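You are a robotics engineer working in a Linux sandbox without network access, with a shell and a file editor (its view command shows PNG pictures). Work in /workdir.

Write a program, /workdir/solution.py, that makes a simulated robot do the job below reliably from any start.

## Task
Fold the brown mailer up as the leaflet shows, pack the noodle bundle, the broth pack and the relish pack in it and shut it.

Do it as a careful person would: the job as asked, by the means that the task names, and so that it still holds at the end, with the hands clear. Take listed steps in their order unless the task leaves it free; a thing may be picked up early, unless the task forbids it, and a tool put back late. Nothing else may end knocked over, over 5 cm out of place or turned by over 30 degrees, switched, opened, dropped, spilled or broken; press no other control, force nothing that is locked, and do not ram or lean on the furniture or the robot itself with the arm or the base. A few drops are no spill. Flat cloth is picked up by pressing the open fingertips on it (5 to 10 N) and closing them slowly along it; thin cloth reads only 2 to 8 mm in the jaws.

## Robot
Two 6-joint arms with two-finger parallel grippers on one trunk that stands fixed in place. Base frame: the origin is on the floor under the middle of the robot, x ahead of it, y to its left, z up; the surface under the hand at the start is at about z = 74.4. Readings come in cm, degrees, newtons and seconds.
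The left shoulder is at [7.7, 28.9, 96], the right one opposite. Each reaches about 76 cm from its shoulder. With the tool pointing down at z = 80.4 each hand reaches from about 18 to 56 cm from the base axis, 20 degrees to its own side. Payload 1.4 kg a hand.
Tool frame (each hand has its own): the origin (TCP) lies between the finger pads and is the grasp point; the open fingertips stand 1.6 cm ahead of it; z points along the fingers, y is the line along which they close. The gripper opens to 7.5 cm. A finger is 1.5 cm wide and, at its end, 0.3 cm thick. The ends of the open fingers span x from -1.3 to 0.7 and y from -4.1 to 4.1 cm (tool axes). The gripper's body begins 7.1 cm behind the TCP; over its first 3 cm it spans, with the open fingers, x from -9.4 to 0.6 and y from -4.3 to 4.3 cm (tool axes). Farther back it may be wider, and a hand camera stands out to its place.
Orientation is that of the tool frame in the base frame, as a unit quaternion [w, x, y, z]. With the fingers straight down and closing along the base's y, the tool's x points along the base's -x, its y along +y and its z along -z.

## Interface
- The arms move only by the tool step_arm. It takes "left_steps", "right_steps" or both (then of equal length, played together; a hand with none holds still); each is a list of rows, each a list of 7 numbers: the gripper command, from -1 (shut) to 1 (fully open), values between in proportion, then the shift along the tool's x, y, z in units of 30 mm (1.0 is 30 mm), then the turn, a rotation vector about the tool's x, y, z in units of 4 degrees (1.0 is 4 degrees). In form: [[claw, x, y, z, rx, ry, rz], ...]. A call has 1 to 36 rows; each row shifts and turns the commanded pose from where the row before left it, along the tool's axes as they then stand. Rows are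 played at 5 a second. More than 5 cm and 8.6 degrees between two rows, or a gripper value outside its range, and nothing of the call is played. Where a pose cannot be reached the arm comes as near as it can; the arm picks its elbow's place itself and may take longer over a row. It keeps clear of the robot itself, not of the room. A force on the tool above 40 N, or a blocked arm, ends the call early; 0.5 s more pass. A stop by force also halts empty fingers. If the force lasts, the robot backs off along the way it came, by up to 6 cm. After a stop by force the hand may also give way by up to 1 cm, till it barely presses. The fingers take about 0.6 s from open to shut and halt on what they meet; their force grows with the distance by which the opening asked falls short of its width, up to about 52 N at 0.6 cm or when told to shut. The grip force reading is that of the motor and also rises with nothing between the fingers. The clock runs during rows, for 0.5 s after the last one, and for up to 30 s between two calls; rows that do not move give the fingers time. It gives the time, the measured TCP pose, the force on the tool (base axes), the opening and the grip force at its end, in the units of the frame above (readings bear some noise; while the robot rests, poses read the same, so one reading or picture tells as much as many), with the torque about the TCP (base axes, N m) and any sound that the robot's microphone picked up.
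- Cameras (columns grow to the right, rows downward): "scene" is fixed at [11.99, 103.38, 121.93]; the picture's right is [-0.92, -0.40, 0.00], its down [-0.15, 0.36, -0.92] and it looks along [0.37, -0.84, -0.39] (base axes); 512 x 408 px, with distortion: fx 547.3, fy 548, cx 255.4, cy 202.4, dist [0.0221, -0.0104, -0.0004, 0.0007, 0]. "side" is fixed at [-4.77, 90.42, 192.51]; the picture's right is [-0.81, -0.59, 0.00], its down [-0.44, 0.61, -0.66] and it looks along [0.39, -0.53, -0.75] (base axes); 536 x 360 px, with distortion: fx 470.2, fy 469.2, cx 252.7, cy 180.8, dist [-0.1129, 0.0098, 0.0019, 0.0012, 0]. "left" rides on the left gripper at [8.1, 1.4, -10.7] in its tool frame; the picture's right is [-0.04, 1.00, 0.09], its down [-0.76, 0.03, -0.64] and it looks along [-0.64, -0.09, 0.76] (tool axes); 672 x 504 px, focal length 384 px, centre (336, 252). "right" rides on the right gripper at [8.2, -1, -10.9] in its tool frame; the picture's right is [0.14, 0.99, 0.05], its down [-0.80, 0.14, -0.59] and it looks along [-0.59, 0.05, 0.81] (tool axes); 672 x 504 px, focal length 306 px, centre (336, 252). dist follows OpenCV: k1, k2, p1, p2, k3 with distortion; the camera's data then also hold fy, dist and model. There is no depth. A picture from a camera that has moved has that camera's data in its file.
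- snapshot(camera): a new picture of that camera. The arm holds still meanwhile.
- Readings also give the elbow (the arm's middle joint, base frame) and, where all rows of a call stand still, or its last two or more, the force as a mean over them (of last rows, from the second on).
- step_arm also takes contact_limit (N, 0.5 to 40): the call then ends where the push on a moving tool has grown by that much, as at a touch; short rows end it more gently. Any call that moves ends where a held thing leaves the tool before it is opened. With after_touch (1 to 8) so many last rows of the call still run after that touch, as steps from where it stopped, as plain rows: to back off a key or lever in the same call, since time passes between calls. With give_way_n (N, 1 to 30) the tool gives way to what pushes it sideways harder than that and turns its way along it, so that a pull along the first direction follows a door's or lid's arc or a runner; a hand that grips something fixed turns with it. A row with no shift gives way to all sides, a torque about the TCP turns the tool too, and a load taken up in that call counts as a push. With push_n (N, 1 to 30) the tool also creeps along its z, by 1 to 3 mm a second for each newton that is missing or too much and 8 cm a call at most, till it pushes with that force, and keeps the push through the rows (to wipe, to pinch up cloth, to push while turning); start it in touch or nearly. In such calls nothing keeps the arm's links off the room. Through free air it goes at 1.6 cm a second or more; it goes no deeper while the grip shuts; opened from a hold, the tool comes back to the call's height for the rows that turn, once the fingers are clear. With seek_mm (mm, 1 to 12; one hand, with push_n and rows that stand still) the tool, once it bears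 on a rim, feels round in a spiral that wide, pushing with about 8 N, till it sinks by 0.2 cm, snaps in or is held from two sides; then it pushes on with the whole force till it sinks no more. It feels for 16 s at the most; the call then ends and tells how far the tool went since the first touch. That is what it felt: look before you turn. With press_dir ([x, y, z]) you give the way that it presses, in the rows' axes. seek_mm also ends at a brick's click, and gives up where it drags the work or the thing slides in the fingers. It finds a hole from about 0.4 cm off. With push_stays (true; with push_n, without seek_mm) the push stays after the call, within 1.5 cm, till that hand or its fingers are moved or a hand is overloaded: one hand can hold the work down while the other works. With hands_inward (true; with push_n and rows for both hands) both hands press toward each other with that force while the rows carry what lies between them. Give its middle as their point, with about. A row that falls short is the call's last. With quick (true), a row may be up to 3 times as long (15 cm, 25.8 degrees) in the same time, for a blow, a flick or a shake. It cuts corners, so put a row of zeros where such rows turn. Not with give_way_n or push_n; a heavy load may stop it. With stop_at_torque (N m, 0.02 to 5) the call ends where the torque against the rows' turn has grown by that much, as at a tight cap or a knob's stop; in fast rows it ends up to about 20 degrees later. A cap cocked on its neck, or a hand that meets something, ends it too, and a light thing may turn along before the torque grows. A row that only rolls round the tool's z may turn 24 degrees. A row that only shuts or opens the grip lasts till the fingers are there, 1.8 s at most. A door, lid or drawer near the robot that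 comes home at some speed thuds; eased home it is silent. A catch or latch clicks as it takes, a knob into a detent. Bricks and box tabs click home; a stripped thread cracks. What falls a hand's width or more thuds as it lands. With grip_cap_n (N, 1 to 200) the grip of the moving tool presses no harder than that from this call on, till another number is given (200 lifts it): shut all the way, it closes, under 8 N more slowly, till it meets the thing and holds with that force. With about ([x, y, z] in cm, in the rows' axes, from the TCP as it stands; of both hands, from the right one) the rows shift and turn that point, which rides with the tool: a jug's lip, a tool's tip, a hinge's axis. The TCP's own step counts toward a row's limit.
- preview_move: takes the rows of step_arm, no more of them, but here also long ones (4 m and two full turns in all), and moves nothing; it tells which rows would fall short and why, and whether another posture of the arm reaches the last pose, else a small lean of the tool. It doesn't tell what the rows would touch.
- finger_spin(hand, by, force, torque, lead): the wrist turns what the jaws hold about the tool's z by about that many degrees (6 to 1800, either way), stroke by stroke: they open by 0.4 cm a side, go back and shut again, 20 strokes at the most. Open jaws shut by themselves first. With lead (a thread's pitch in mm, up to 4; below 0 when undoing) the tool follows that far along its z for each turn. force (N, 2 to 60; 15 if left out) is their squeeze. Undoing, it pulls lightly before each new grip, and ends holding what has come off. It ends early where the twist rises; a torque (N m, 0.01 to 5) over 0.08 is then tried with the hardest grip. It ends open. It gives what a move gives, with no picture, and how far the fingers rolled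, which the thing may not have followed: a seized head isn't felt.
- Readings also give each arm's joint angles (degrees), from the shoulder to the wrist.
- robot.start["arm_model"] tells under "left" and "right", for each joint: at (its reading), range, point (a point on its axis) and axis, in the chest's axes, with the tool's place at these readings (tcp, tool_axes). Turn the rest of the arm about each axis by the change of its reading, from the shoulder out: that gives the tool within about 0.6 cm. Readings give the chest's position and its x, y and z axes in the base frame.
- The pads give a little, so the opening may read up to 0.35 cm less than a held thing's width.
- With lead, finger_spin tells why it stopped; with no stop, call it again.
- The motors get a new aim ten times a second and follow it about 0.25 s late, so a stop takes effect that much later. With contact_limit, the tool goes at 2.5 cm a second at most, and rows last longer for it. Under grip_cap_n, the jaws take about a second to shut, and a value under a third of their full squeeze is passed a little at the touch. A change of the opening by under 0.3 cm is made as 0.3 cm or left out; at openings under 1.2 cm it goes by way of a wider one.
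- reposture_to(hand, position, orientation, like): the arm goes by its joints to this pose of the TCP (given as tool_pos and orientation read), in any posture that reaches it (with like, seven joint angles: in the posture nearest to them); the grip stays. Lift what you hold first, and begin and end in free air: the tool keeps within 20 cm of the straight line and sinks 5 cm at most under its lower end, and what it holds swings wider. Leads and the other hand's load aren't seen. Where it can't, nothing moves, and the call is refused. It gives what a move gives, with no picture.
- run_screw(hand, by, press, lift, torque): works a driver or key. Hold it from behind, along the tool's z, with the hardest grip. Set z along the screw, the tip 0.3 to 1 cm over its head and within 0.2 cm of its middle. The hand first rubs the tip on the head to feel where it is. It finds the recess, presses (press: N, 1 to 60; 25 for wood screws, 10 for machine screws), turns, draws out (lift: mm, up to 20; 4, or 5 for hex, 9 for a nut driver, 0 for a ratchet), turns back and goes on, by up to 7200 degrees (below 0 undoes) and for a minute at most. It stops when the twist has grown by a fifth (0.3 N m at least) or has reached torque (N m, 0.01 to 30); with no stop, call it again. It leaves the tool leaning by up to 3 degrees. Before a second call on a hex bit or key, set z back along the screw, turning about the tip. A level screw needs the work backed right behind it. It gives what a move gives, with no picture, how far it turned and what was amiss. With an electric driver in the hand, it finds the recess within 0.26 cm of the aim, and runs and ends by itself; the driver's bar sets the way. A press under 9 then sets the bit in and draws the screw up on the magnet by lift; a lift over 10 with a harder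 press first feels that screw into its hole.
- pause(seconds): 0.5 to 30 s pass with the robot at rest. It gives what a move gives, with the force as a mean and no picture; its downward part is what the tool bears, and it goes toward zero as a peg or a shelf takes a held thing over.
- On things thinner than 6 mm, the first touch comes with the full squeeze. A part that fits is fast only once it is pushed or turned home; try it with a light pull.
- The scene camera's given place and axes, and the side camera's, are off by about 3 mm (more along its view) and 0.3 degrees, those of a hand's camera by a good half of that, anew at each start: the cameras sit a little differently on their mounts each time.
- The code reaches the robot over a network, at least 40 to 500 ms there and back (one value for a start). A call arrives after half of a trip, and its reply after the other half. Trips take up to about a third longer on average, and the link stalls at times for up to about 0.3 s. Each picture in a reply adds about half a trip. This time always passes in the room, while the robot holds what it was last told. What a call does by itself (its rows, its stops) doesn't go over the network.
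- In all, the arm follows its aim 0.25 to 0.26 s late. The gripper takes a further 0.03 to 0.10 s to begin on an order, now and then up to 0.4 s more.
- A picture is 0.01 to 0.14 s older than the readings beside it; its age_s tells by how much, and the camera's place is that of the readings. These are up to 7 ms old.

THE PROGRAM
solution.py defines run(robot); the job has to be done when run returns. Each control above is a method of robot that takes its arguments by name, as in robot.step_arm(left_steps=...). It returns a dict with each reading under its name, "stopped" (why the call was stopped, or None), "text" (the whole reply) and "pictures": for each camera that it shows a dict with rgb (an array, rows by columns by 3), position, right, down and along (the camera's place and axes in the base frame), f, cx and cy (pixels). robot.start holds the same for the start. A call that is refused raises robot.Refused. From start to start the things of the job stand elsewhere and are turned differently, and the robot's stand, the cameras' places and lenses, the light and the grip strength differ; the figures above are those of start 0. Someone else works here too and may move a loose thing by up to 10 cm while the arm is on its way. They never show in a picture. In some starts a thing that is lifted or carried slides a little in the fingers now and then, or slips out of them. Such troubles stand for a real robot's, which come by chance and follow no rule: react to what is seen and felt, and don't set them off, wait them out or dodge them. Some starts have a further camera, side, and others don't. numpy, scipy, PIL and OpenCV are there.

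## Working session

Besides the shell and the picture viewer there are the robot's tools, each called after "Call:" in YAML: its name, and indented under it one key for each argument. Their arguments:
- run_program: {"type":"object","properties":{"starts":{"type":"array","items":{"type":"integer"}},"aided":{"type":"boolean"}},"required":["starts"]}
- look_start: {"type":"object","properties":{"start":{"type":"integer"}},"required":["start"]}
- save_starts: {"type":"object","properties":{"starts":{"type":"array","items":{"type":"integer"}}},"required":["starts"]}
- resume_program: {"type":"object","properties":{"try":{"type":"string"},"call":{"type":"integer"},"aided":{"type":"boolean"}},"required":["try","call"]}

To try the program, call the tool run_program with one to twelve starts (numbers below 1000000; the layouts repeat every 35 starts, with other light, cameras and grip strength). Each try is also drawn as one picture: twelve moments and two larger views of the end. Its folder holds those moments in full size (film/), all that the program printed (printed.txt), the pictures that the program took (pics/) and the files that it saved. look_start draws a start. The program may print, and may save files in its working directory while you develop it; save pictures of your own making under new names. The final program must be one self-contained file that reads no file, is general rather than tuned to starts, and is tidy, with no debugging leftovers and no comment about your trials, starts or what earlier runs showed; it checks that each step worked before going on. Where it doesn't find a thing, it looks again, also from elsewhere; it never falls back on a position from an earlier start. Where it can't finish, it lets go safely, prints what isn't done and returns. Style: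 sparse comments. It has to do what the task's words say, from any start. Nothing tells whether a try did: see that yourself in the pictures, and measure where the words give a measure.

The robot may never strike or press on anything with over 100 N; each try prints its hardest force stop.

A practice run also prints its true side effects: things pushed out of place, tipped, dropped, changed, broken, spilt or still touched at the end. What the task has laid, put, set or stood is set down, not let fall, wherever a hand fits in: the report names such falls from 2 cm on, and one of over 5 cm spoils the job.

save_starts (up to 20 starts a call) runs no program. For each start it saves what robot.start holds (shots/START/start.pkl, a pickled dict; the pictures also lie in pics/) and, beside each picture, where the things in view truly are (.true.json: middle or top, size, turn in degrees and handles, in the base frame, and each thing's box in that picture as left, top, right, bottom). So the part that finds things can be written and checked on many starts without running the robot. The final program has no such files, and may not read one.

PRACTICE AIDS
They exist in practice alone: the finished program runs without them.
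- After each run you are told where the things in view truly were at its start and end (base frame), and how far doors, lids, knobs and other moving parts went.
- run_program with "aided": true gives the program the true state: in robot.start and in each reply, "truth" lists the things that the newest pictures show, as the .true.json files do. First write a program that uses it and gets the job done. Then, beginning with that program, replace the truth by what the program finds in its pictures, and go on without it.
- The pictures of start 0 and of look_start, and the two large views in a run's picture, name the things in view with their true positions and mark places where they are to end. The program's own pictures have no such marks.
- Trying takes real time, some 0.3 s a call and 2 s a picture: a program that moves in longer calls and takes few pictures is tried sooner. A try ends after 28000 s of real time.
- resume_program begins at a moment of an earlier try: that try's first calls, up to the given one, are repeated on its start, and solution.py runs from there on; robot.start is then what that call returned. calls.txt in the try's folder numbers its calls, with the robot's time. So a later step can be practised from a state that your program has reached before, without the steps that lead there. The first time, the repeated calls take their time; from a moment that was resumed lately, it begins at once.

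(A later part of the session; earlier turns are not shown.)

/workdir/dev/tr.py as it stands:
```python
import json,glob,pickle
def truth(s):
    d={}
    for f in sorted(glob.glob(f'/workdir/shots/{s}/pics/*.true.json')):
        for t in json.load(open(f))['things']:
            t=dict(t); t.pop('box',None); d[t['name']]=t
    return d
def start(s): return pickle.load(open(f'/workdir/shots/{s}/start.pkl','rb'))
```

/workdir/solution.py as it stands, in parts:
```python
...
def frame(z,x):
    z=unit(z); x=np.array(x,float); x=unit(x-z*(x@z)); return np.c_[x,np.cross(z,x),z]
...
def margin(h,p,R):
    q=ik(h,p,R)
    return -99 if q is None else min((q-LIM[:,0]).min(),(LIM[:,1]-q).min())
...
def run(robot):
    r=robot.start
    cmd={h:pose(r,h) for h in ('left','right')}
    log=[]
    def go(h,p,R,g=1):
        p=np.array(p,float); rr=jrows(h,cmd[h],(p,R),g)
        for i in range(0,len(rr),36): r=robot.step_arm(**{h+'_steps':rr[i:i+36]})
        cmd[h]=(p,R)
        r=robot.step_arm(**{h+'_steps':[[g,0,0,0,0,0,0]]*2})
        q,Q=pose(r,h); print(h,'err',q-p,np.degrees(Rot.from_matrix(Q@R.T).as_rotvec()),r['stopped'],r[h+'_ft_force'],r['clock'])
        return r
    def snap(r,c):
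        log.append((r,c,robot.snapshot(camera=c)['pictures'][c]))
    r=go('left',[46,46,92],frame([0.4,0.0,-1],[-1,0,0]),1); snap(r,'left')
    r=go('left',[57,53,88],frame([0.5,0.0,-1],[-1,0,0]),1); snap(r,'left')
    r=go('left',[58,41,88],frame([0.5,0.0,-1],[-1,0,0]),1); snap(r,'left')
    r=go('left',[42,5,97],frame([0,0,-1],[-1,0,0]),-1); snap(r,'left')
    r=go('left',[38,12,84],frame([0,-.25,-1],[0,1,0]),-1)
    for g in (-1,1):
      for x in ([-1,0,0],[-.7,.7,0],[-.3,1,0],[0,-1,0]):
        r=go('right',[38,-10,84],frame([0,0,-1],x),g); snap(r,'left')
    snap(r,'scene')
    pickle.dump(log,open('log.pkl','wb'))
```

```bash
cd /workdir; ls runs/005_start0/pics; python3 -c "
import cv2,numpy as np,glob
f=sorted(glob.glob('runs/005_start0/pics/*_left.png'))[1:]
cv2.imwrite('/tmp/a.png',np.hstack([cv2.imread(x) for x in f]))"
```

```text
000_left.json
000_left.png
000_right.json
000_right.png
000_scene.json
000_scene.png
000_side.json
000_side.png
003_left.json
003_left.png
007_left.json
007_left.png
010_left.json
010_left.png
```

View /tmp/a.png

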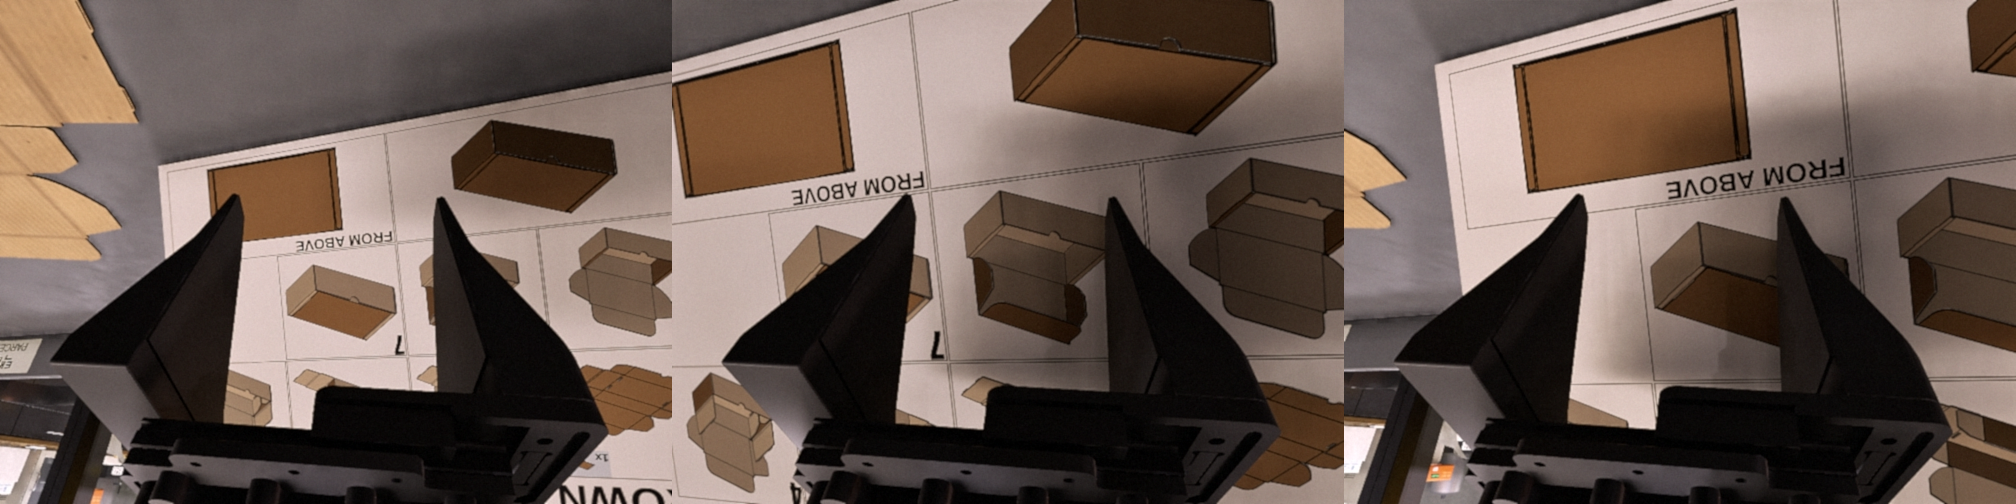

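```bash
cd /workdir; python3 - <<'E'
s=open('solution.py').read()
i=s.index("    r=go('left',[46,46,92]")
s=s[:i]+'''    for h,p,z,x,g,c in PLAN:
        r=go(h,p,frame(z,x),g)
        if c: snap(r,c)
    pickle.dump(log,open('log.pkl','wb'))
PLAN=[('left',[52,50,98],[1,0,-.8],[-1,0,0],1,'left'),('left',[59,57,98],[1,0,-.9],[-1,0,0],1,'left'),('left',[60,44,98],[1,0,-.9],[-1,0,0],1,'left'),
('left',[45,20,98],[1,0,-.9],[-1,0,0],1,None),
('left',[58,3,100],[1,-.15,-1.2],[-1,0.15,0],1,'left'),('left',[70,1,90],[1,-.15,-1.2],[-1,0.15,0],1,'left'),('left',[54,20,84],[1,-.15,-1.2],[-1,0.15,0],1,'left'),('left',[68,12,84],[1,-.15,-1.2],[-1,0.15,0],1,'left'),
('left',[38,3,92],[0,-1.2,-1],[0,1,0],1,None)]
PLAN+=[('right',[38,-12,80],[0,0,-1],x,g,'left') for g in (-1,1) for x in ([-1,0,0],[-.7,.7,0],[-.1,1,0],[0,-1,0])]
'''
open('solution.py','w').write(s)
from solution import *
for h,p,z,x,g,c in PLAN: print(margin(h,p,frame(z,x)))
E
```

```text
65.59248932173631
46.608107501650764
60.32101890662591
58.117886068454595
-99
-99
70.01096759450557
22.939189627687096
45.30295907330769
41.33178006291947
44.70547958745316
10.91569328733857
43.491458738022544
41.33178006291947
44.70547958745316
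10.91569328733857
43.491458738022544
```

Call:
run_program:
  starts: [0]
  aided: true

```text
start 0: the program crashed; ended at 15 s after 11 calls; force stops 0; side effects: none; picture: runs/006_start0/film.png
truly, at the start (base frame, cm): brown mailer middle [43.9, 5.0, 74.6], turned -100.0 degrees; noodle bundle middle [34.5, -29.9, 75.2], turned 96.0 degrees; brown mailer inside top [44.3, 4.9, 74.7], turned -100.0 degrees; broth pack middle [27.3, 27.5, 75.2], turned 77.0 degrees; relish pack middle [64.7, -17.4, 75.3], turned 162.0 degrees; brown mailer front wall middle [35.0, 6.5, 74.6], turned to 0.0 degrees (shut 90.0, open 0.0); brown mailer right inner wall middle [40.6, -15.2, 74.6], turned to 0.0 degrees (shut 90.0, open 0.0); brown mailer left front ear middle [37.2, 18.9, 74.6], turned to -0.0 degrees (shut 90.0, open 0.0); brown mailer right wall top middle [41.1, -11.8, 74.6], turned to 0.0 degrees (shut 90.0, open 0.0); brown mailer right outer wall middle [41.7, -8.3, 74.6], turned to -0.0 degrees (shut 90.0, open 0.0); brown mailer right front ear middle [33.1, -6.0, 74.6], turned to -0.0 degrees (shut 90.0, open 0.0); brown mailer left outer wall middle [46.2, 18.3, 74.6], turned to -0.0 degrees (shut 90.0, open 0.0); brown mailer left wall top middle [46.8, 21.7, 74.6], turned to 0.0 degrees (shut 90.0, open 0.0); brown mailer right back ear middle [50.6, -9.0, 74.6], turned to 0.0 degrees (shut 90.0, open 0.0); brown mailer left inner wall middle [47.3, 25.1, 74.6], turned to 0.0 degrees (shut 90.0, open 0.0); brown mailer back wall middle [52.9, 3.5, 74.6], turned to -0.0 degrees (shut 90.0, open 0.0)
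truly, at the end (base frame, cm): brown mailer middle [43.9, 5.0, 74.6], turned -100.0 degrees; noodle bundle middle [34.5, -29.9, 75.2], turned 96.0 degrees; brown mailer inside top [44.3, 4.9, 74.7], turned -100.0 degrees; broth pack middle [27.3, 27.5, 75.2], turned 77.0 degrees; relish pack middle [64.7, -17.4, 75.3], turned 162.0 degrees; brown mailer left wall top middle [46.8, 21.7, 74.6], turned to 0.0 degrees (shut 90.0, open 0.0); brown mailer left outer wall middle [46.2, 18.3, 74.6], turned to -0.0 degrees (shut 90.0, open 0.0); brown mailer right inner wall middle [40.6, -15.2, 74.6], turned to 0.0 degrees (shut 90.0, open 0.0); brown mailer left inner wall middle [47.3, 25.1, 74.6], turned to 0.0 degrees (shut 90.0, open 0.0); brown mailer right wall top middle [41.1, -11.8, 74.6], turned to 0.0 degrees (shut 90.0, open 0.0); brown mailer left front ear middle [37.2, 18.9, 74.6], turned to -0.0 degrees (shut 90.0, open 0.0); brown mailer left back ear middle [54.8, 15.9, 74.6], turned to 0.0 degrees (shut 90.0, open 0.0); brown mailer right outer wall middle [41.7, -8.3, 74.6], turned to -0.0 degrees (shut 90.0, open 0.0); brown mailer right front ear middle [33.1, -6.0, 74.6], turned to -0.0 degrees (shut 90.0, open 0.0); brown mailer front wall middle [35.0, 6.5, 74.6], turned to 0.0 degrees (shut 90.0, open 0.0); brown mailer right back ear middle [50.6, -9.0, 74.6], turned to 0.0 degrees (shut 90.0, open 0.0)
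truly, parts that move: brown mailer front wall turns from 90 (shut) to 0 (open) degrees: 0 at the start, 0 to 0 on the way, 0 at the end; brown mailer right inner wall turns from 90 (shut) to 0 (open) degrees: 0 at the start, 0 to 0 on the way, 0 at the end; brown mailer left front ear turns from 90 (shut) to 0 (open) degrees: -0 at the start, -0 to -0 on the way, -0 at the end; brown mailer right wall top turns from 90 (shut) to 0 (open) degrees: 0 at the start, 0 to 0 on the way, 0 at the end; brown mailer right outer wall turns from 90 (shut) to 0 (open) degrees: -0 at the start, -0 to -0 on the way, -0 at the end; brown mailer right front ear turns from 90 (shut) to 0 (open) degrees: -0 at the start, -0 to -0 on the way, -0 at the end; brown mailer left outer wall turns from 90 (shut) to 0 (open) degrees: -0 at the start, -0 to -0 on the way, -0 at the end; brown mailer left wall top turns from 90 (shut) to 0 (open) degrees: 0 at the start, 0 to 0 on the way, 0 at the end
  q [-29.22  19.09  94.09  19.32  67.59 -19.26] 65.59248932173631
left err [ 0.08  0.03 -0.31] [-0.2   0.41  0.16] None [0.5, 0.3, -0.1] 4.9
  q [-31.78  46.76  48.61  41.27  66.95 -22.51] 46.608107501650764
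left err [ 0.1  -0.05  0.26] [ 0.01 -0.14  0.26] None [-1.2, -1.1, -1.5] 7.9
  q [-17.44  32.37  73.28  27.68  77.13 -11.87] 60.32101890662591
left err [ 0.02 -0.14 -0.46] [-0.21  0.62 -0.09] None [0.6, 0.4, 1.3] 11.1
  q [ 18.68  -1.92 116.88  18.57 103.77  12.75] 58.117886068454595
left err [ 0.01  0.02 -0.21] [-0.12  0.62 -0.3 ] None [1.3, 0.0, 0.7] 15.2
  q None -99
Traceback (most recent call last):
  File "solution.py", line 66, in run
    r=go(h,p,frame(z,x),g)
  File "solution.py", line 57, in go
    p=np.array(p,float); rr=jrows(h,cmd[h],(p,R),g)
                            ~~~~~^^^^^^^^^^^^^^^^^^
  File "solution.py", line 48, in jrows
    P=[a]+[fk(h,qa+(qb-qa)*i/n) for i in range(1,n)]+[b]
                    ~~^~~
TypeError: unsupported operand type(s) for -: 'NoneType' and 'float'
```

```bash
cd /workdir; python3 -c "
import cv2,numpy as np,glob
f=sorted(glob.glob('runs/006_start0/pics/*_left.png'))[1:]
I=[((cv2.imread(x)[::-1,::-1]/255.)**.6*255).astype('uint8') for x in f]
cv2.imwrite('/tmp/a.png',np.hstack(I[:3]))
cv2.imwrite('/tmp/b.png',np.vstack([np.hstack(I[3:5]),np.hstack(I[5:7])]))
cv2.imwrite('/tmp/c.png',np.vstack([np.hstack([i[:,90:590] for i in I[7:11]]),np.hstack([i[:,90:590] for i in I[11:15]])]))
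"
```

```text
Traceback (most recent call last):
  File "<string>", line 6, in <module>
    cv2.imwrite('/tmp/b.png',np.vstack([np.hstack(I[3:5]),np.hstack(I[5:7])]))
                                        ~~~~~~~~~^^^^^^^^
ValueError: need at least one array to concatenate
```

View /tmp/a.png

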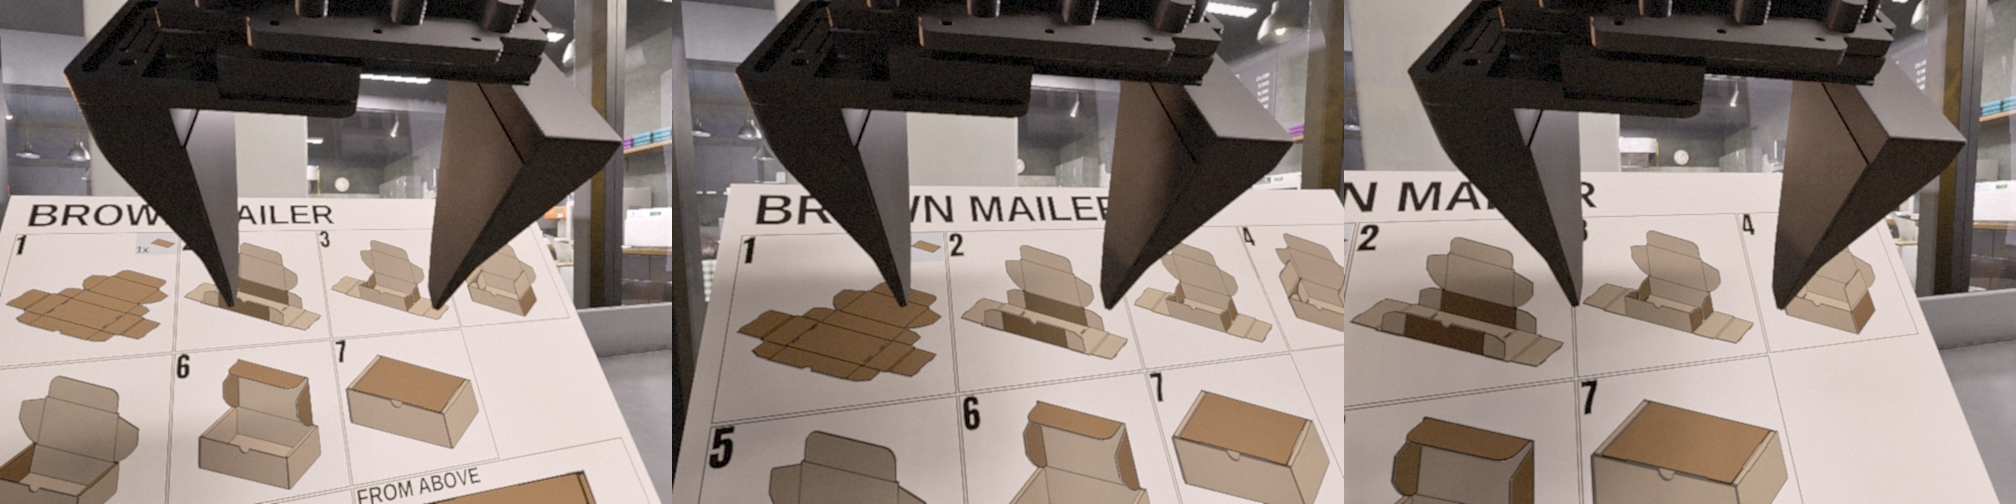

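View /tmp/c.png

```text
The path /tmp/c.png does not exist. Please provide a valid path.
```

```bash
cd /workdir; python3 - <<'E'
s=open('solution.py').read()
i=s.index("PLAN=[")
s=s[:i]+'''PLAN=[('left',[42,10,96],[.2,-.1,-1],[-1,0.15,0],1,'left'),('left',[55,7,86],[.8,-.35,-1.2],[-1,0.15,0],1,'left'),('left',[48,20,82],[.1,0,-1.2],[-1,0.15,0],1,'left'),('left',[64,12,80],[.9,-.3,-1.2],[-1,0.15,0],1,'left'),('left',[39,12,82],[0,0,-1.2],[-1,0.15,0],1,'left'),
('left',[38,3,92],[0,-1.2,-1],[0,1,0],1,None)]
PLAN+=[('right',[38,-12,80],[0,0,-1],x,g,'left') for g in (-1,1) for x in ([-1,0,0],[-.7,.7,0],[-.1,1,0],[0,-1,0])]
'''
open('solution.py','w').write(s)
from solution import *
print([round(margin(h,p,frame(z,x))) for h,p,z,x,g,c in PLAN])
E
```

```text
[22, 66, 34, 57, 36, 45, 41, 45, 11, 43, 41, 45, 11, 43]
```

Call:
run_program:
  starts: [0]
  aided: true

```text
start 0: the program ran to its end; ended at 57 s after 41 calls; force stops 0; side effects: none; picture: runs/007_start0/film.png
truly, at the start (base frame, cm): brown mailer middle [43.9, 5.0, 74.6], turned -100.0 degrees; noodle bundle middle [34.5, -29.9, 75.2], turned 96.0 degrees; brown mailer inside top [44.3, 4.9, 74.7], turned -100.0 degrees; broth pack middle [27.3, 27.5, 75.2], turned 77.0 degrees; relish pack middle [64.7, -17.4, 75.3], turned 162.0 degrees; brown mailer front wall middle [35.0, 6.5, 74.6], turned to 0.0 degrees (shut 90.0, open 0.0); brown mailer right inner wall middle [40.6, -15.2, 74.6], turned to 0.0 degrees (shut 90.0, open 0.0); brown mailer left front ear middle [37.2, 18.9, 74.6], turned to -0.0 degrees (shut 90.0, open 0.0); brown mailer right wall top middle [41.1, -11.8, 74.6], turned to 0.0 degrees (shut 90.0, open 0.0); brown mailer right outer wall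 middle [41.7, -8.3, 74.6], turned to -0.0 degrees (shut 90.0, open 0.0); brown mailer right front ear middle [33.1, -6.0, 74.6], turned to -0.0 degrees (shut 90.0, open 0.0); brown mailer left outer wall middle [46.2, 18.3, 74.6], turned to -0.0 degrees (shut 90.0, open 0.0); brown mailer left wall top middle [46.8, 21.7, 74.6], turned to 0.0 degrees (shut 90.0, open 0.0); brown mailer right back ear middle [50.6, -9.0, 74.6], turned to 0.0 degrees (shut 90.0, open 0.0); brown mailer left inner wall middle [47.3, 25.1, 74.6], turned to 0.0 degrees (shut 90.0, open 0.0); brown mailer back wall middle [52.9, 3.5, 74.6], turned to -0.0 degrees (shut 90.0, open 0.0)
truly, at the end (base frame, cm): brown mailer middle [43.9, 5.0, 74.6], turned -100.0 degrees; noodle bundle middle [34.5, -29.9, 75.2], turned 96.0 degrees; brown mailer inside top [44.3, 4.9, 74.7], turned -100.0 degrees; broth pack middle [27.3, 27.5, 75.2], turned 77.0 degrees; relish pack middle [64.7, -17.4, 75.3], turned 162.0 degrees; brown mailer right wall top middle [41.1, -11.8, 74.6], turned to 0.0 degrees (shut 90.0, open 0.0); brown mailer right inner wall middle [40.6, -15.2, 74.6], turned to 0.0 degrees (shut 90.0, open 0.0); brown mailer right outer wall middle [41.7, -8.3, 74.6], turned to -0.0 degrees (shut 90.0, open 0.0); brown mailer right front ear middle [33.1, -6.0, 74.6], turned to -0.0 degrees (shut 90.0, open 0.0); brown mailer right back ear middle [50.6, -9.0, 74.6], turned to 0.0 degrees (shut 90.0, open 0.0); brown mailer front wall middle [35.0, 6.5, 74.6], turned to 0.0 degrees (shut 90.0, open 0.0); brown mailer back wall middle [52.9, 3.5, 74.6], turned to -0.0 degrees (shut 90.0, open 0.0); brown mailer left front ear middle [37.2, 18.9, 74.6], turned to -0.0 degrees (shut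 90.0, open 0.0); brown mailer right lid wing middle [59.8, -9.4, 74.6], turned to 0.0 degrees (shut 90.0, open 0.0); brown mailer left outer wall middle [46.2, 18.3, 74.6], turned to -0.0 degrees (shut 90.0, open 0.0); brown mailer left wall top middle [46.8, 21.7, 74.6], turned to 0.0 degrees (shut 90.0, open 0.0)
truly, parts that move: brown mailer front wall turns from 90 (shut) to 0 (open) degrees: 0 at the start, 0 to 0 on the way, 0 at the end; brown mailer right inner wall turns from 90 (shut) to 0 (open) degrees: 0 at the start, 0 to 0 on the way, 0 at the end; brown mailer left front ear turns from 90 (shut) to 0 (open) degrees: -0 at the start, -0 to -0 on the way, -0 at the end; brown mailer right wall top turns from 90 (shut) to 0 (open) degrees: 0 at the start, 0 to 0 on the way, 0 at the end; brown mailer right outer wall turns from 90 (shut) to 0 (open) degrees: -0 at the start, -0 to -0 on the way, -0 at the end; brown mailer right front ear turns from 90 (shut) to 0 (open) degrees: -0 at the start, -0 to -0 on the way, -0 at the end; brown mailer left outer wall turns from 90 (shut) to 0 (open) degrees: -0 at the start, -0 to -0 on the way, -0 at the end; brown mailer left wall top turns from 90 (shut) to 0 (open) degrees: 0 at the start, 0 to 0 on the way, 0 at the end
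  q [27.12 28.95 71.96 66.49 90.12 18.99] 21.50548179529784
left err [-0.22 -0.01  0.06] [-0.1   0.29  0.13] None [-1.7, 0.9, -0.2] 2.5
  q [23.68 41.26 80.91 21.79 90.03 18.49] 66.21403939774459
left err [-0.02 -0.11  0.49] [-0.16 -0.26  0.1 ] None [0.7, 0.1, 0.9] 5.9
  q [13.33 47.64 73.37 54.35 91.1   4.73] 33.648156176105324
left err [-0.05 -0.28  0.11] [-0.36 -0.04 -0.07] None [-1.7, 0.5, 0.0] 9.3
  q [16.07 60.97 59.62 21.11 88.53 10.69] 57.032018095546015
left err [0.   0.4  0.19] [0.18 0.17 0.11] None [-2.0, 0.8, -0.3] 12.7
  q [26.54 39.39 88.66 51.95 90.   18.01] 36.04833451805845
left err [ 0.12  0.01 -0.17] [-0.33  0.14 -0.3 ] None [1.2, 0.3, -0.1] 16.4
  q [ 28.03  15.49 109.13  25.97  47.3  -50.26] 45.30295907330769
left err [ 0.07  0.19 -0.23] [0.36 0.53 0.38] None [1.3, 0.0, -0.3] 21.4
  q [26.32 39.14 94.19 46.67 90.   26.32] 41.33178006291947
right err [ 0.13 -0.1   0.22] [ 0.34 -0.23 -0.11] None [0.4, 0.1, 0.9] 24.4
  q [ 22.99  34.54 102.16  43.29  90.    67.99] 44.70547958745316
right err [-0.14  0.02 -0.15] [-0.19  0.45  0.44] None [1.3, 0.5, -0.9] 27.9
  q [ 22.79  29.27 110.98  39.75  90.   107.08] 10.91569328733857
right err [-0.14  0.04 -0.15] [-0.02  0.32  0.45] None [1.3, 1.2, -0.6] 31.2
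  q [ 34.98  36.24  99.26  44.51  90.   -55.02] 43.491458738022544
right err [ 0.01 -0.08  0.09] [-0.08 -0.08 -0.32] None [-0.1, 0.0, -0.2] 38.0
  q [26.32 39.14 94.19 46.67 90.   26.32] 41.33178006291947
right err [-0.18  0.05  0.09] [-0.11 -0.23  0.34] None [-0.5, -0.3, -0.6] 42.8
  q [ 22.99  34.54 102.16  43.29  90.    67.99] 44.70547958745316
right err [-0.18  0.02 -0.28] [-0.27  0.24  0.33] None [0.7, 1.2, -0.1] 46.4
  q [ 22.79  29.27 110.98  39.75  90.   107.08] 10.91569328733857
right err [-0.15  0.03 -0.19] [-0.33  0.15  0.37] None [1.4, 0.3, 0.6] 49.8
  q [ 34.98  36.24  99.26  44.51  90.   -55.02] 43.491458738022544
right err [-0.02 -0.1   0.15] [ 0.   -0.16 -0.65] None [0.6, 0.1, 0.6] 56.5
```

```bash
cd /workdir; python3 -c "
import cv2,numpy as np,glob
f=sorted(glob.glob('runs/007_start0/pics/*_left.png'))[1:]
I=[((cv2.imread(x)[::-1,::-1]/255.)**.6*255).astype('uint8') for x in f]
cv2.imwrite('/tmp/b.png',np.vstack([np.hstack(I[0:3]),np.hstack(I[3:6])]))
cv2.imwrite('/tmp/c.png',np.vstack([np.hstack([i[:,90:590] for i in I[6:10]]),np.hstack([i[:,90:590] for i in I[10:14]])]))
"
```

```text
Traceback (most recent call last):
  File "<string>", line 6, in <module>
    cv2.imwrite('/tmp/c.png',np.vstack([np.hstack([i[:,90:590] for i in I[6:10]]),np.hstack([i[:,90:590] for i in I[10:14]])]))
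                             ~~~~~~~~~^^^^^^^^^^^^^^^^^^^^^^^^^^^^^^^^^^^^^^^^^^^^^^^^^^^^^^^^^^^^^^^^^^^^^^^^^^^^^^^^^^^^^^^^
ValueError: all the input array dimensions except for the concatenation axis must match exactly, but along dimension 1, the array at index 0 has size 2000 and the array at index 1 has size 1500
```

View /tmp/b.png

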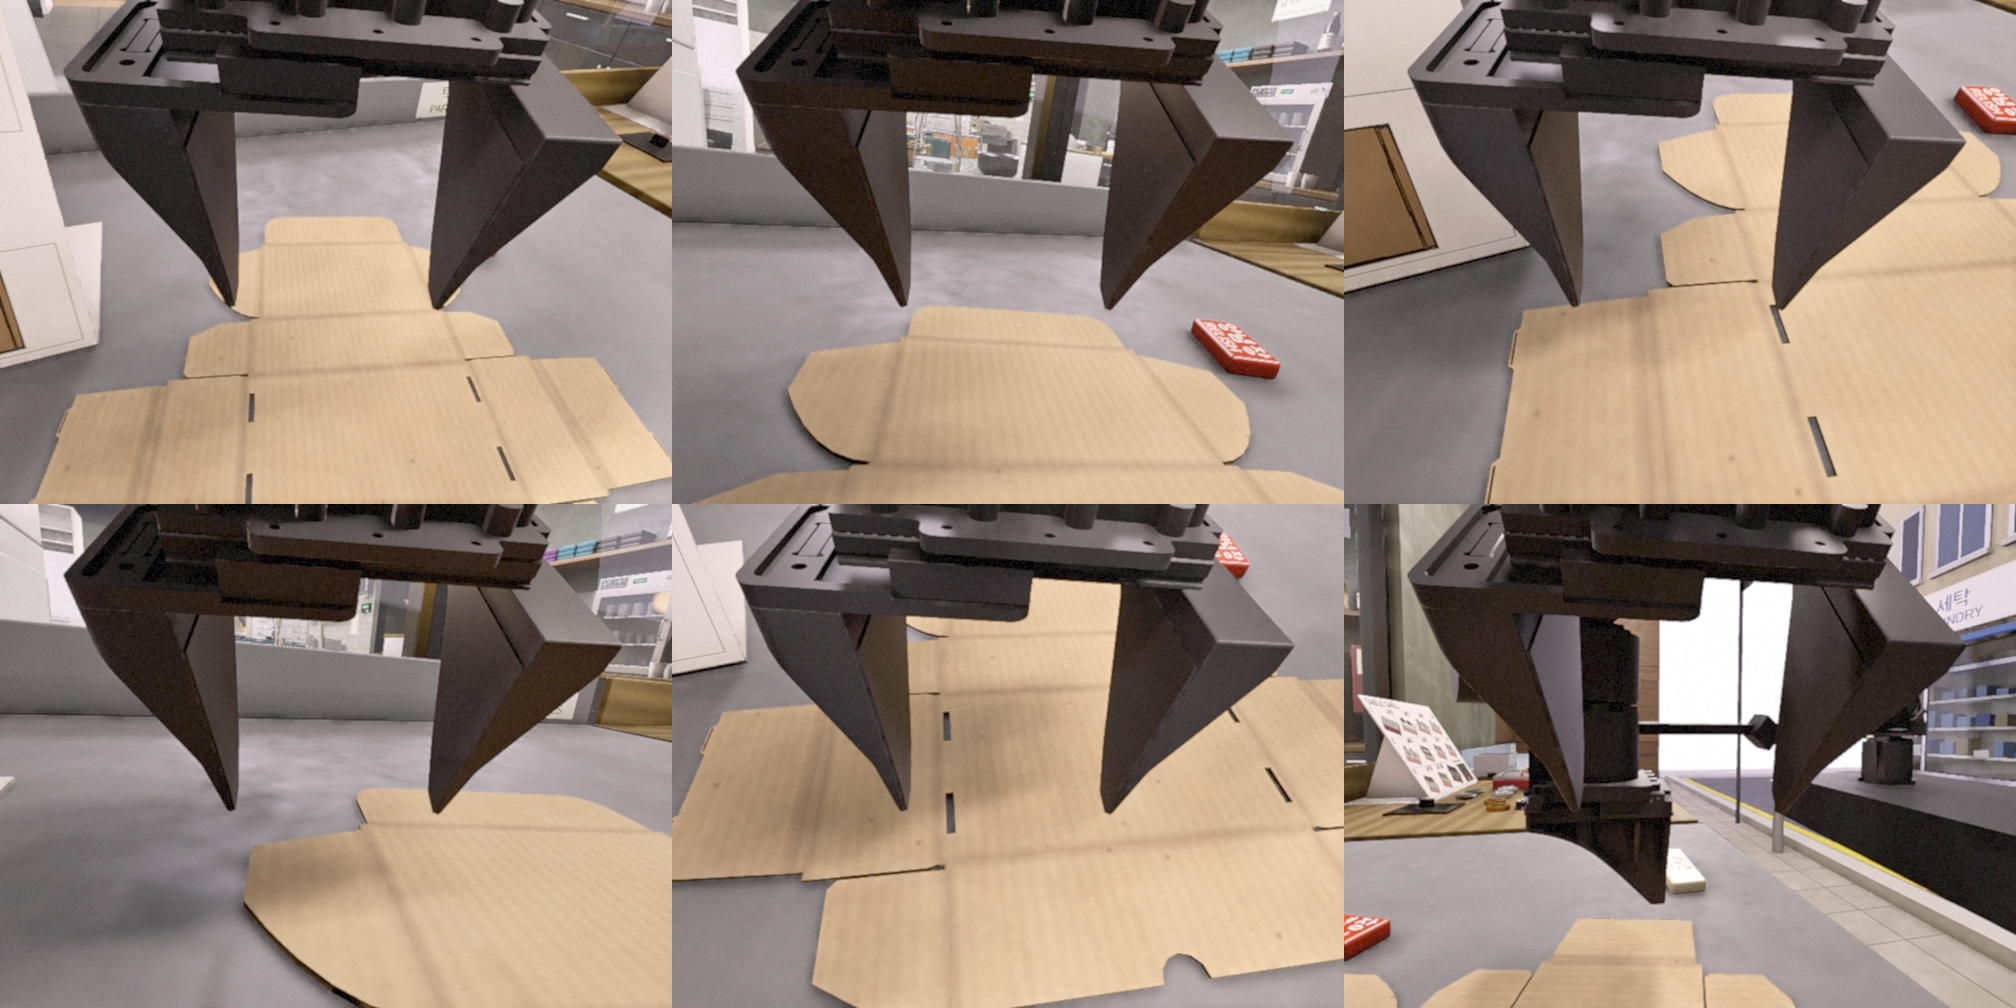

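View /tmp/c.png

```text
The path /tmp/c.png does not exist. Please provide a valid path.
```

```bash
cd /workdir; python3 -c "
import cv2,numpy as np,glob
f=sorted(glob.glob('runs/007_start0/pics/*_left.png'))[6:]
I=[cv2.resize(((cv2.imread(x)[::-1,::-1]/255.)**.45*255).astype('uint8')[190:430,170:420],None,fx=2,fy=2,interpolation=cv2.INTER_CUBIC) for x in f]
cv2.imwrite('/tmp/c.png',np.vstack([np.hstack(I[:4]),np.hstack(I[4:8])]))
"
```

```text
(no output)
```

View /tmp/c.png

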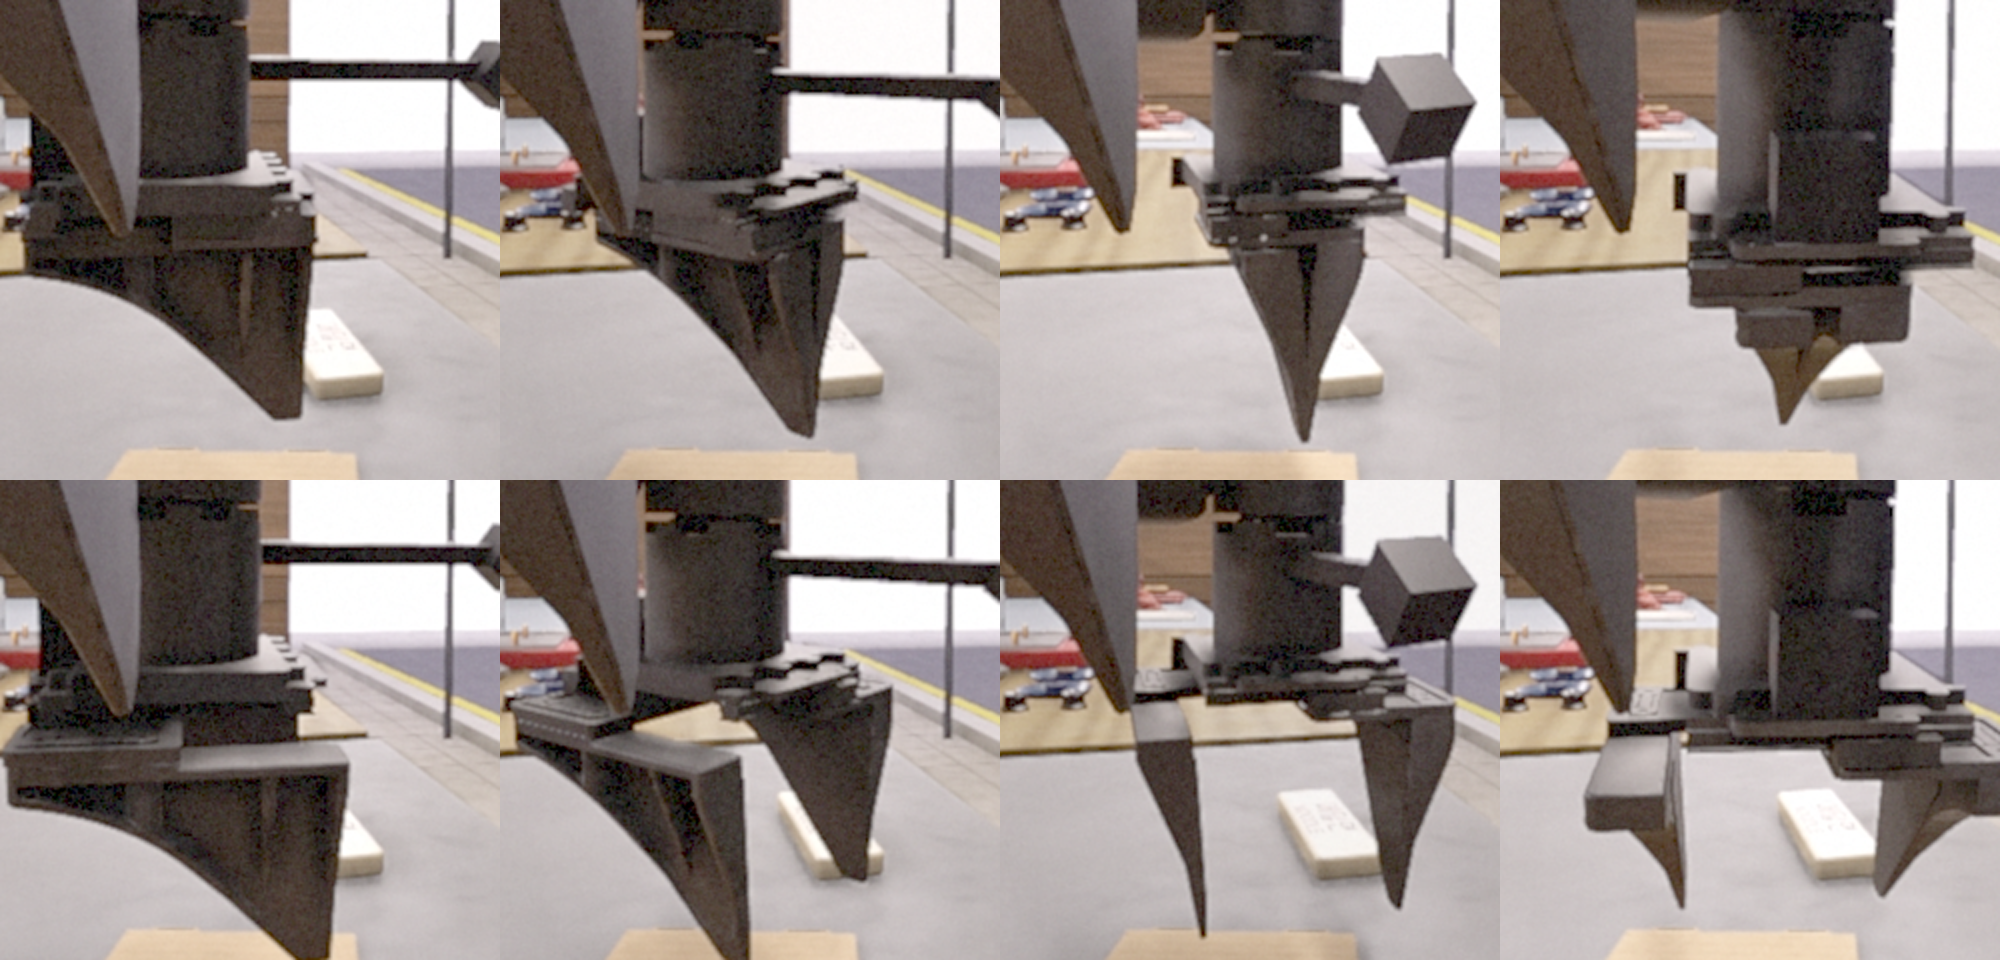

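```bash
cd /workdir/dev; cat > rect.py <<'E'
from base0 import *
from tr import *
from scipy.optimize import least_squares
def K(c): return np.array([[c['f'],0,c['cx']],[0,c.get('fy',c['f']),c['cy']],[0,0,1]])
def pnp(c,P,U):
    P=np.c_[np.array(P,float),np.zeros(len(P))]; ok,rv,tv=cv2.solvePnP(P,np.array(U,float),K(c),None)
    print('res',(cv2.projectPoints(P,rv,tv,K(c),None)[0][:,0]-U).ravel()); return rv,tv
def rect(c,rv,tv,x0,x1,y0,y1,s):
    X,Y=np.meshgrid(np.arange(x0,x1,1/s),np.arange(y1,y0,-1/s))
    U=cv2.projectPoints(np.c_[X.ravel(),Y.ravel(),0*X.ravel()],rv,tv,K(c),None)[0].reshape(*X.shape,2).astype('f4')
    im=cv2.remap(c['rgb'],U[...,0],U[...,1],cv2.INTER_CUBIC)[...,::-1].copy()
    for x in range(x0,x1):
        for y in range(y0,y1): cv2.circle(im,(int((x-x0)*s),int((y1-y)*s)),2 if x%5==0 and y%5==0 else 1,(255,0,0) if x%5 or y%5 else (0,0,255),-1)
    return im
if __name__=='__main__':
  L=pickle.load(open('../runs/007_start0/log.pkl','rb'))
  c=start(0)['pictures']['left']
  rv,tv=pnp(c,[(10.33,-5.9),(-10.33,-5.9),(16.63,-5.9),(-16.63,-5.9),(10,-12.16),(-10,-12.16),(-10.33,5.9),(-9.22,12.23)],[(186,149),(420,157),(123,146),(486,159),(175,75),(429,84),(402,263),(387,303)])
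  a=rect(c,rv,tv,-25,25,-14,32,20)
  c=L[0][2]; f=lambda u:[(671-x,503-y) for x,y in u]
  rv,tv=pnp(c,[(-10.33,5.9),(10.33,5.9),(-9.22,12.23),(9.22,12.23),(-16.63,5.9),(16.63,5.9),(-9.22,23.8),(9.22,23.8),(16.63,-5.9)],f([(244,376),(471,359),(261,318),(437,310),(174,380),(538,355),(262,245),(403,241),(602,497)]))
  b=rect(c,rv,tv,-25,25,-14,32,20)
  cv2.imwrite('/tmp/a.png',np.hstack([a,b]))
E
python3 rect.py
```

```text
res [ 2.93  0.2  -1.5   0.68 -2.95  0.66  3.65  1.3   1.7  -0.3  -2.8  -1.1  -0.   -1.63 -1.16  0.12]
res [-1.65 -0.1   3.26 -1.75  0.06 -0.55  0.59  0.74  2.16 -1.2   8.03 -1.44 -2.37  1.21 -6.46  1.8  -4.47  1.7 ]
```

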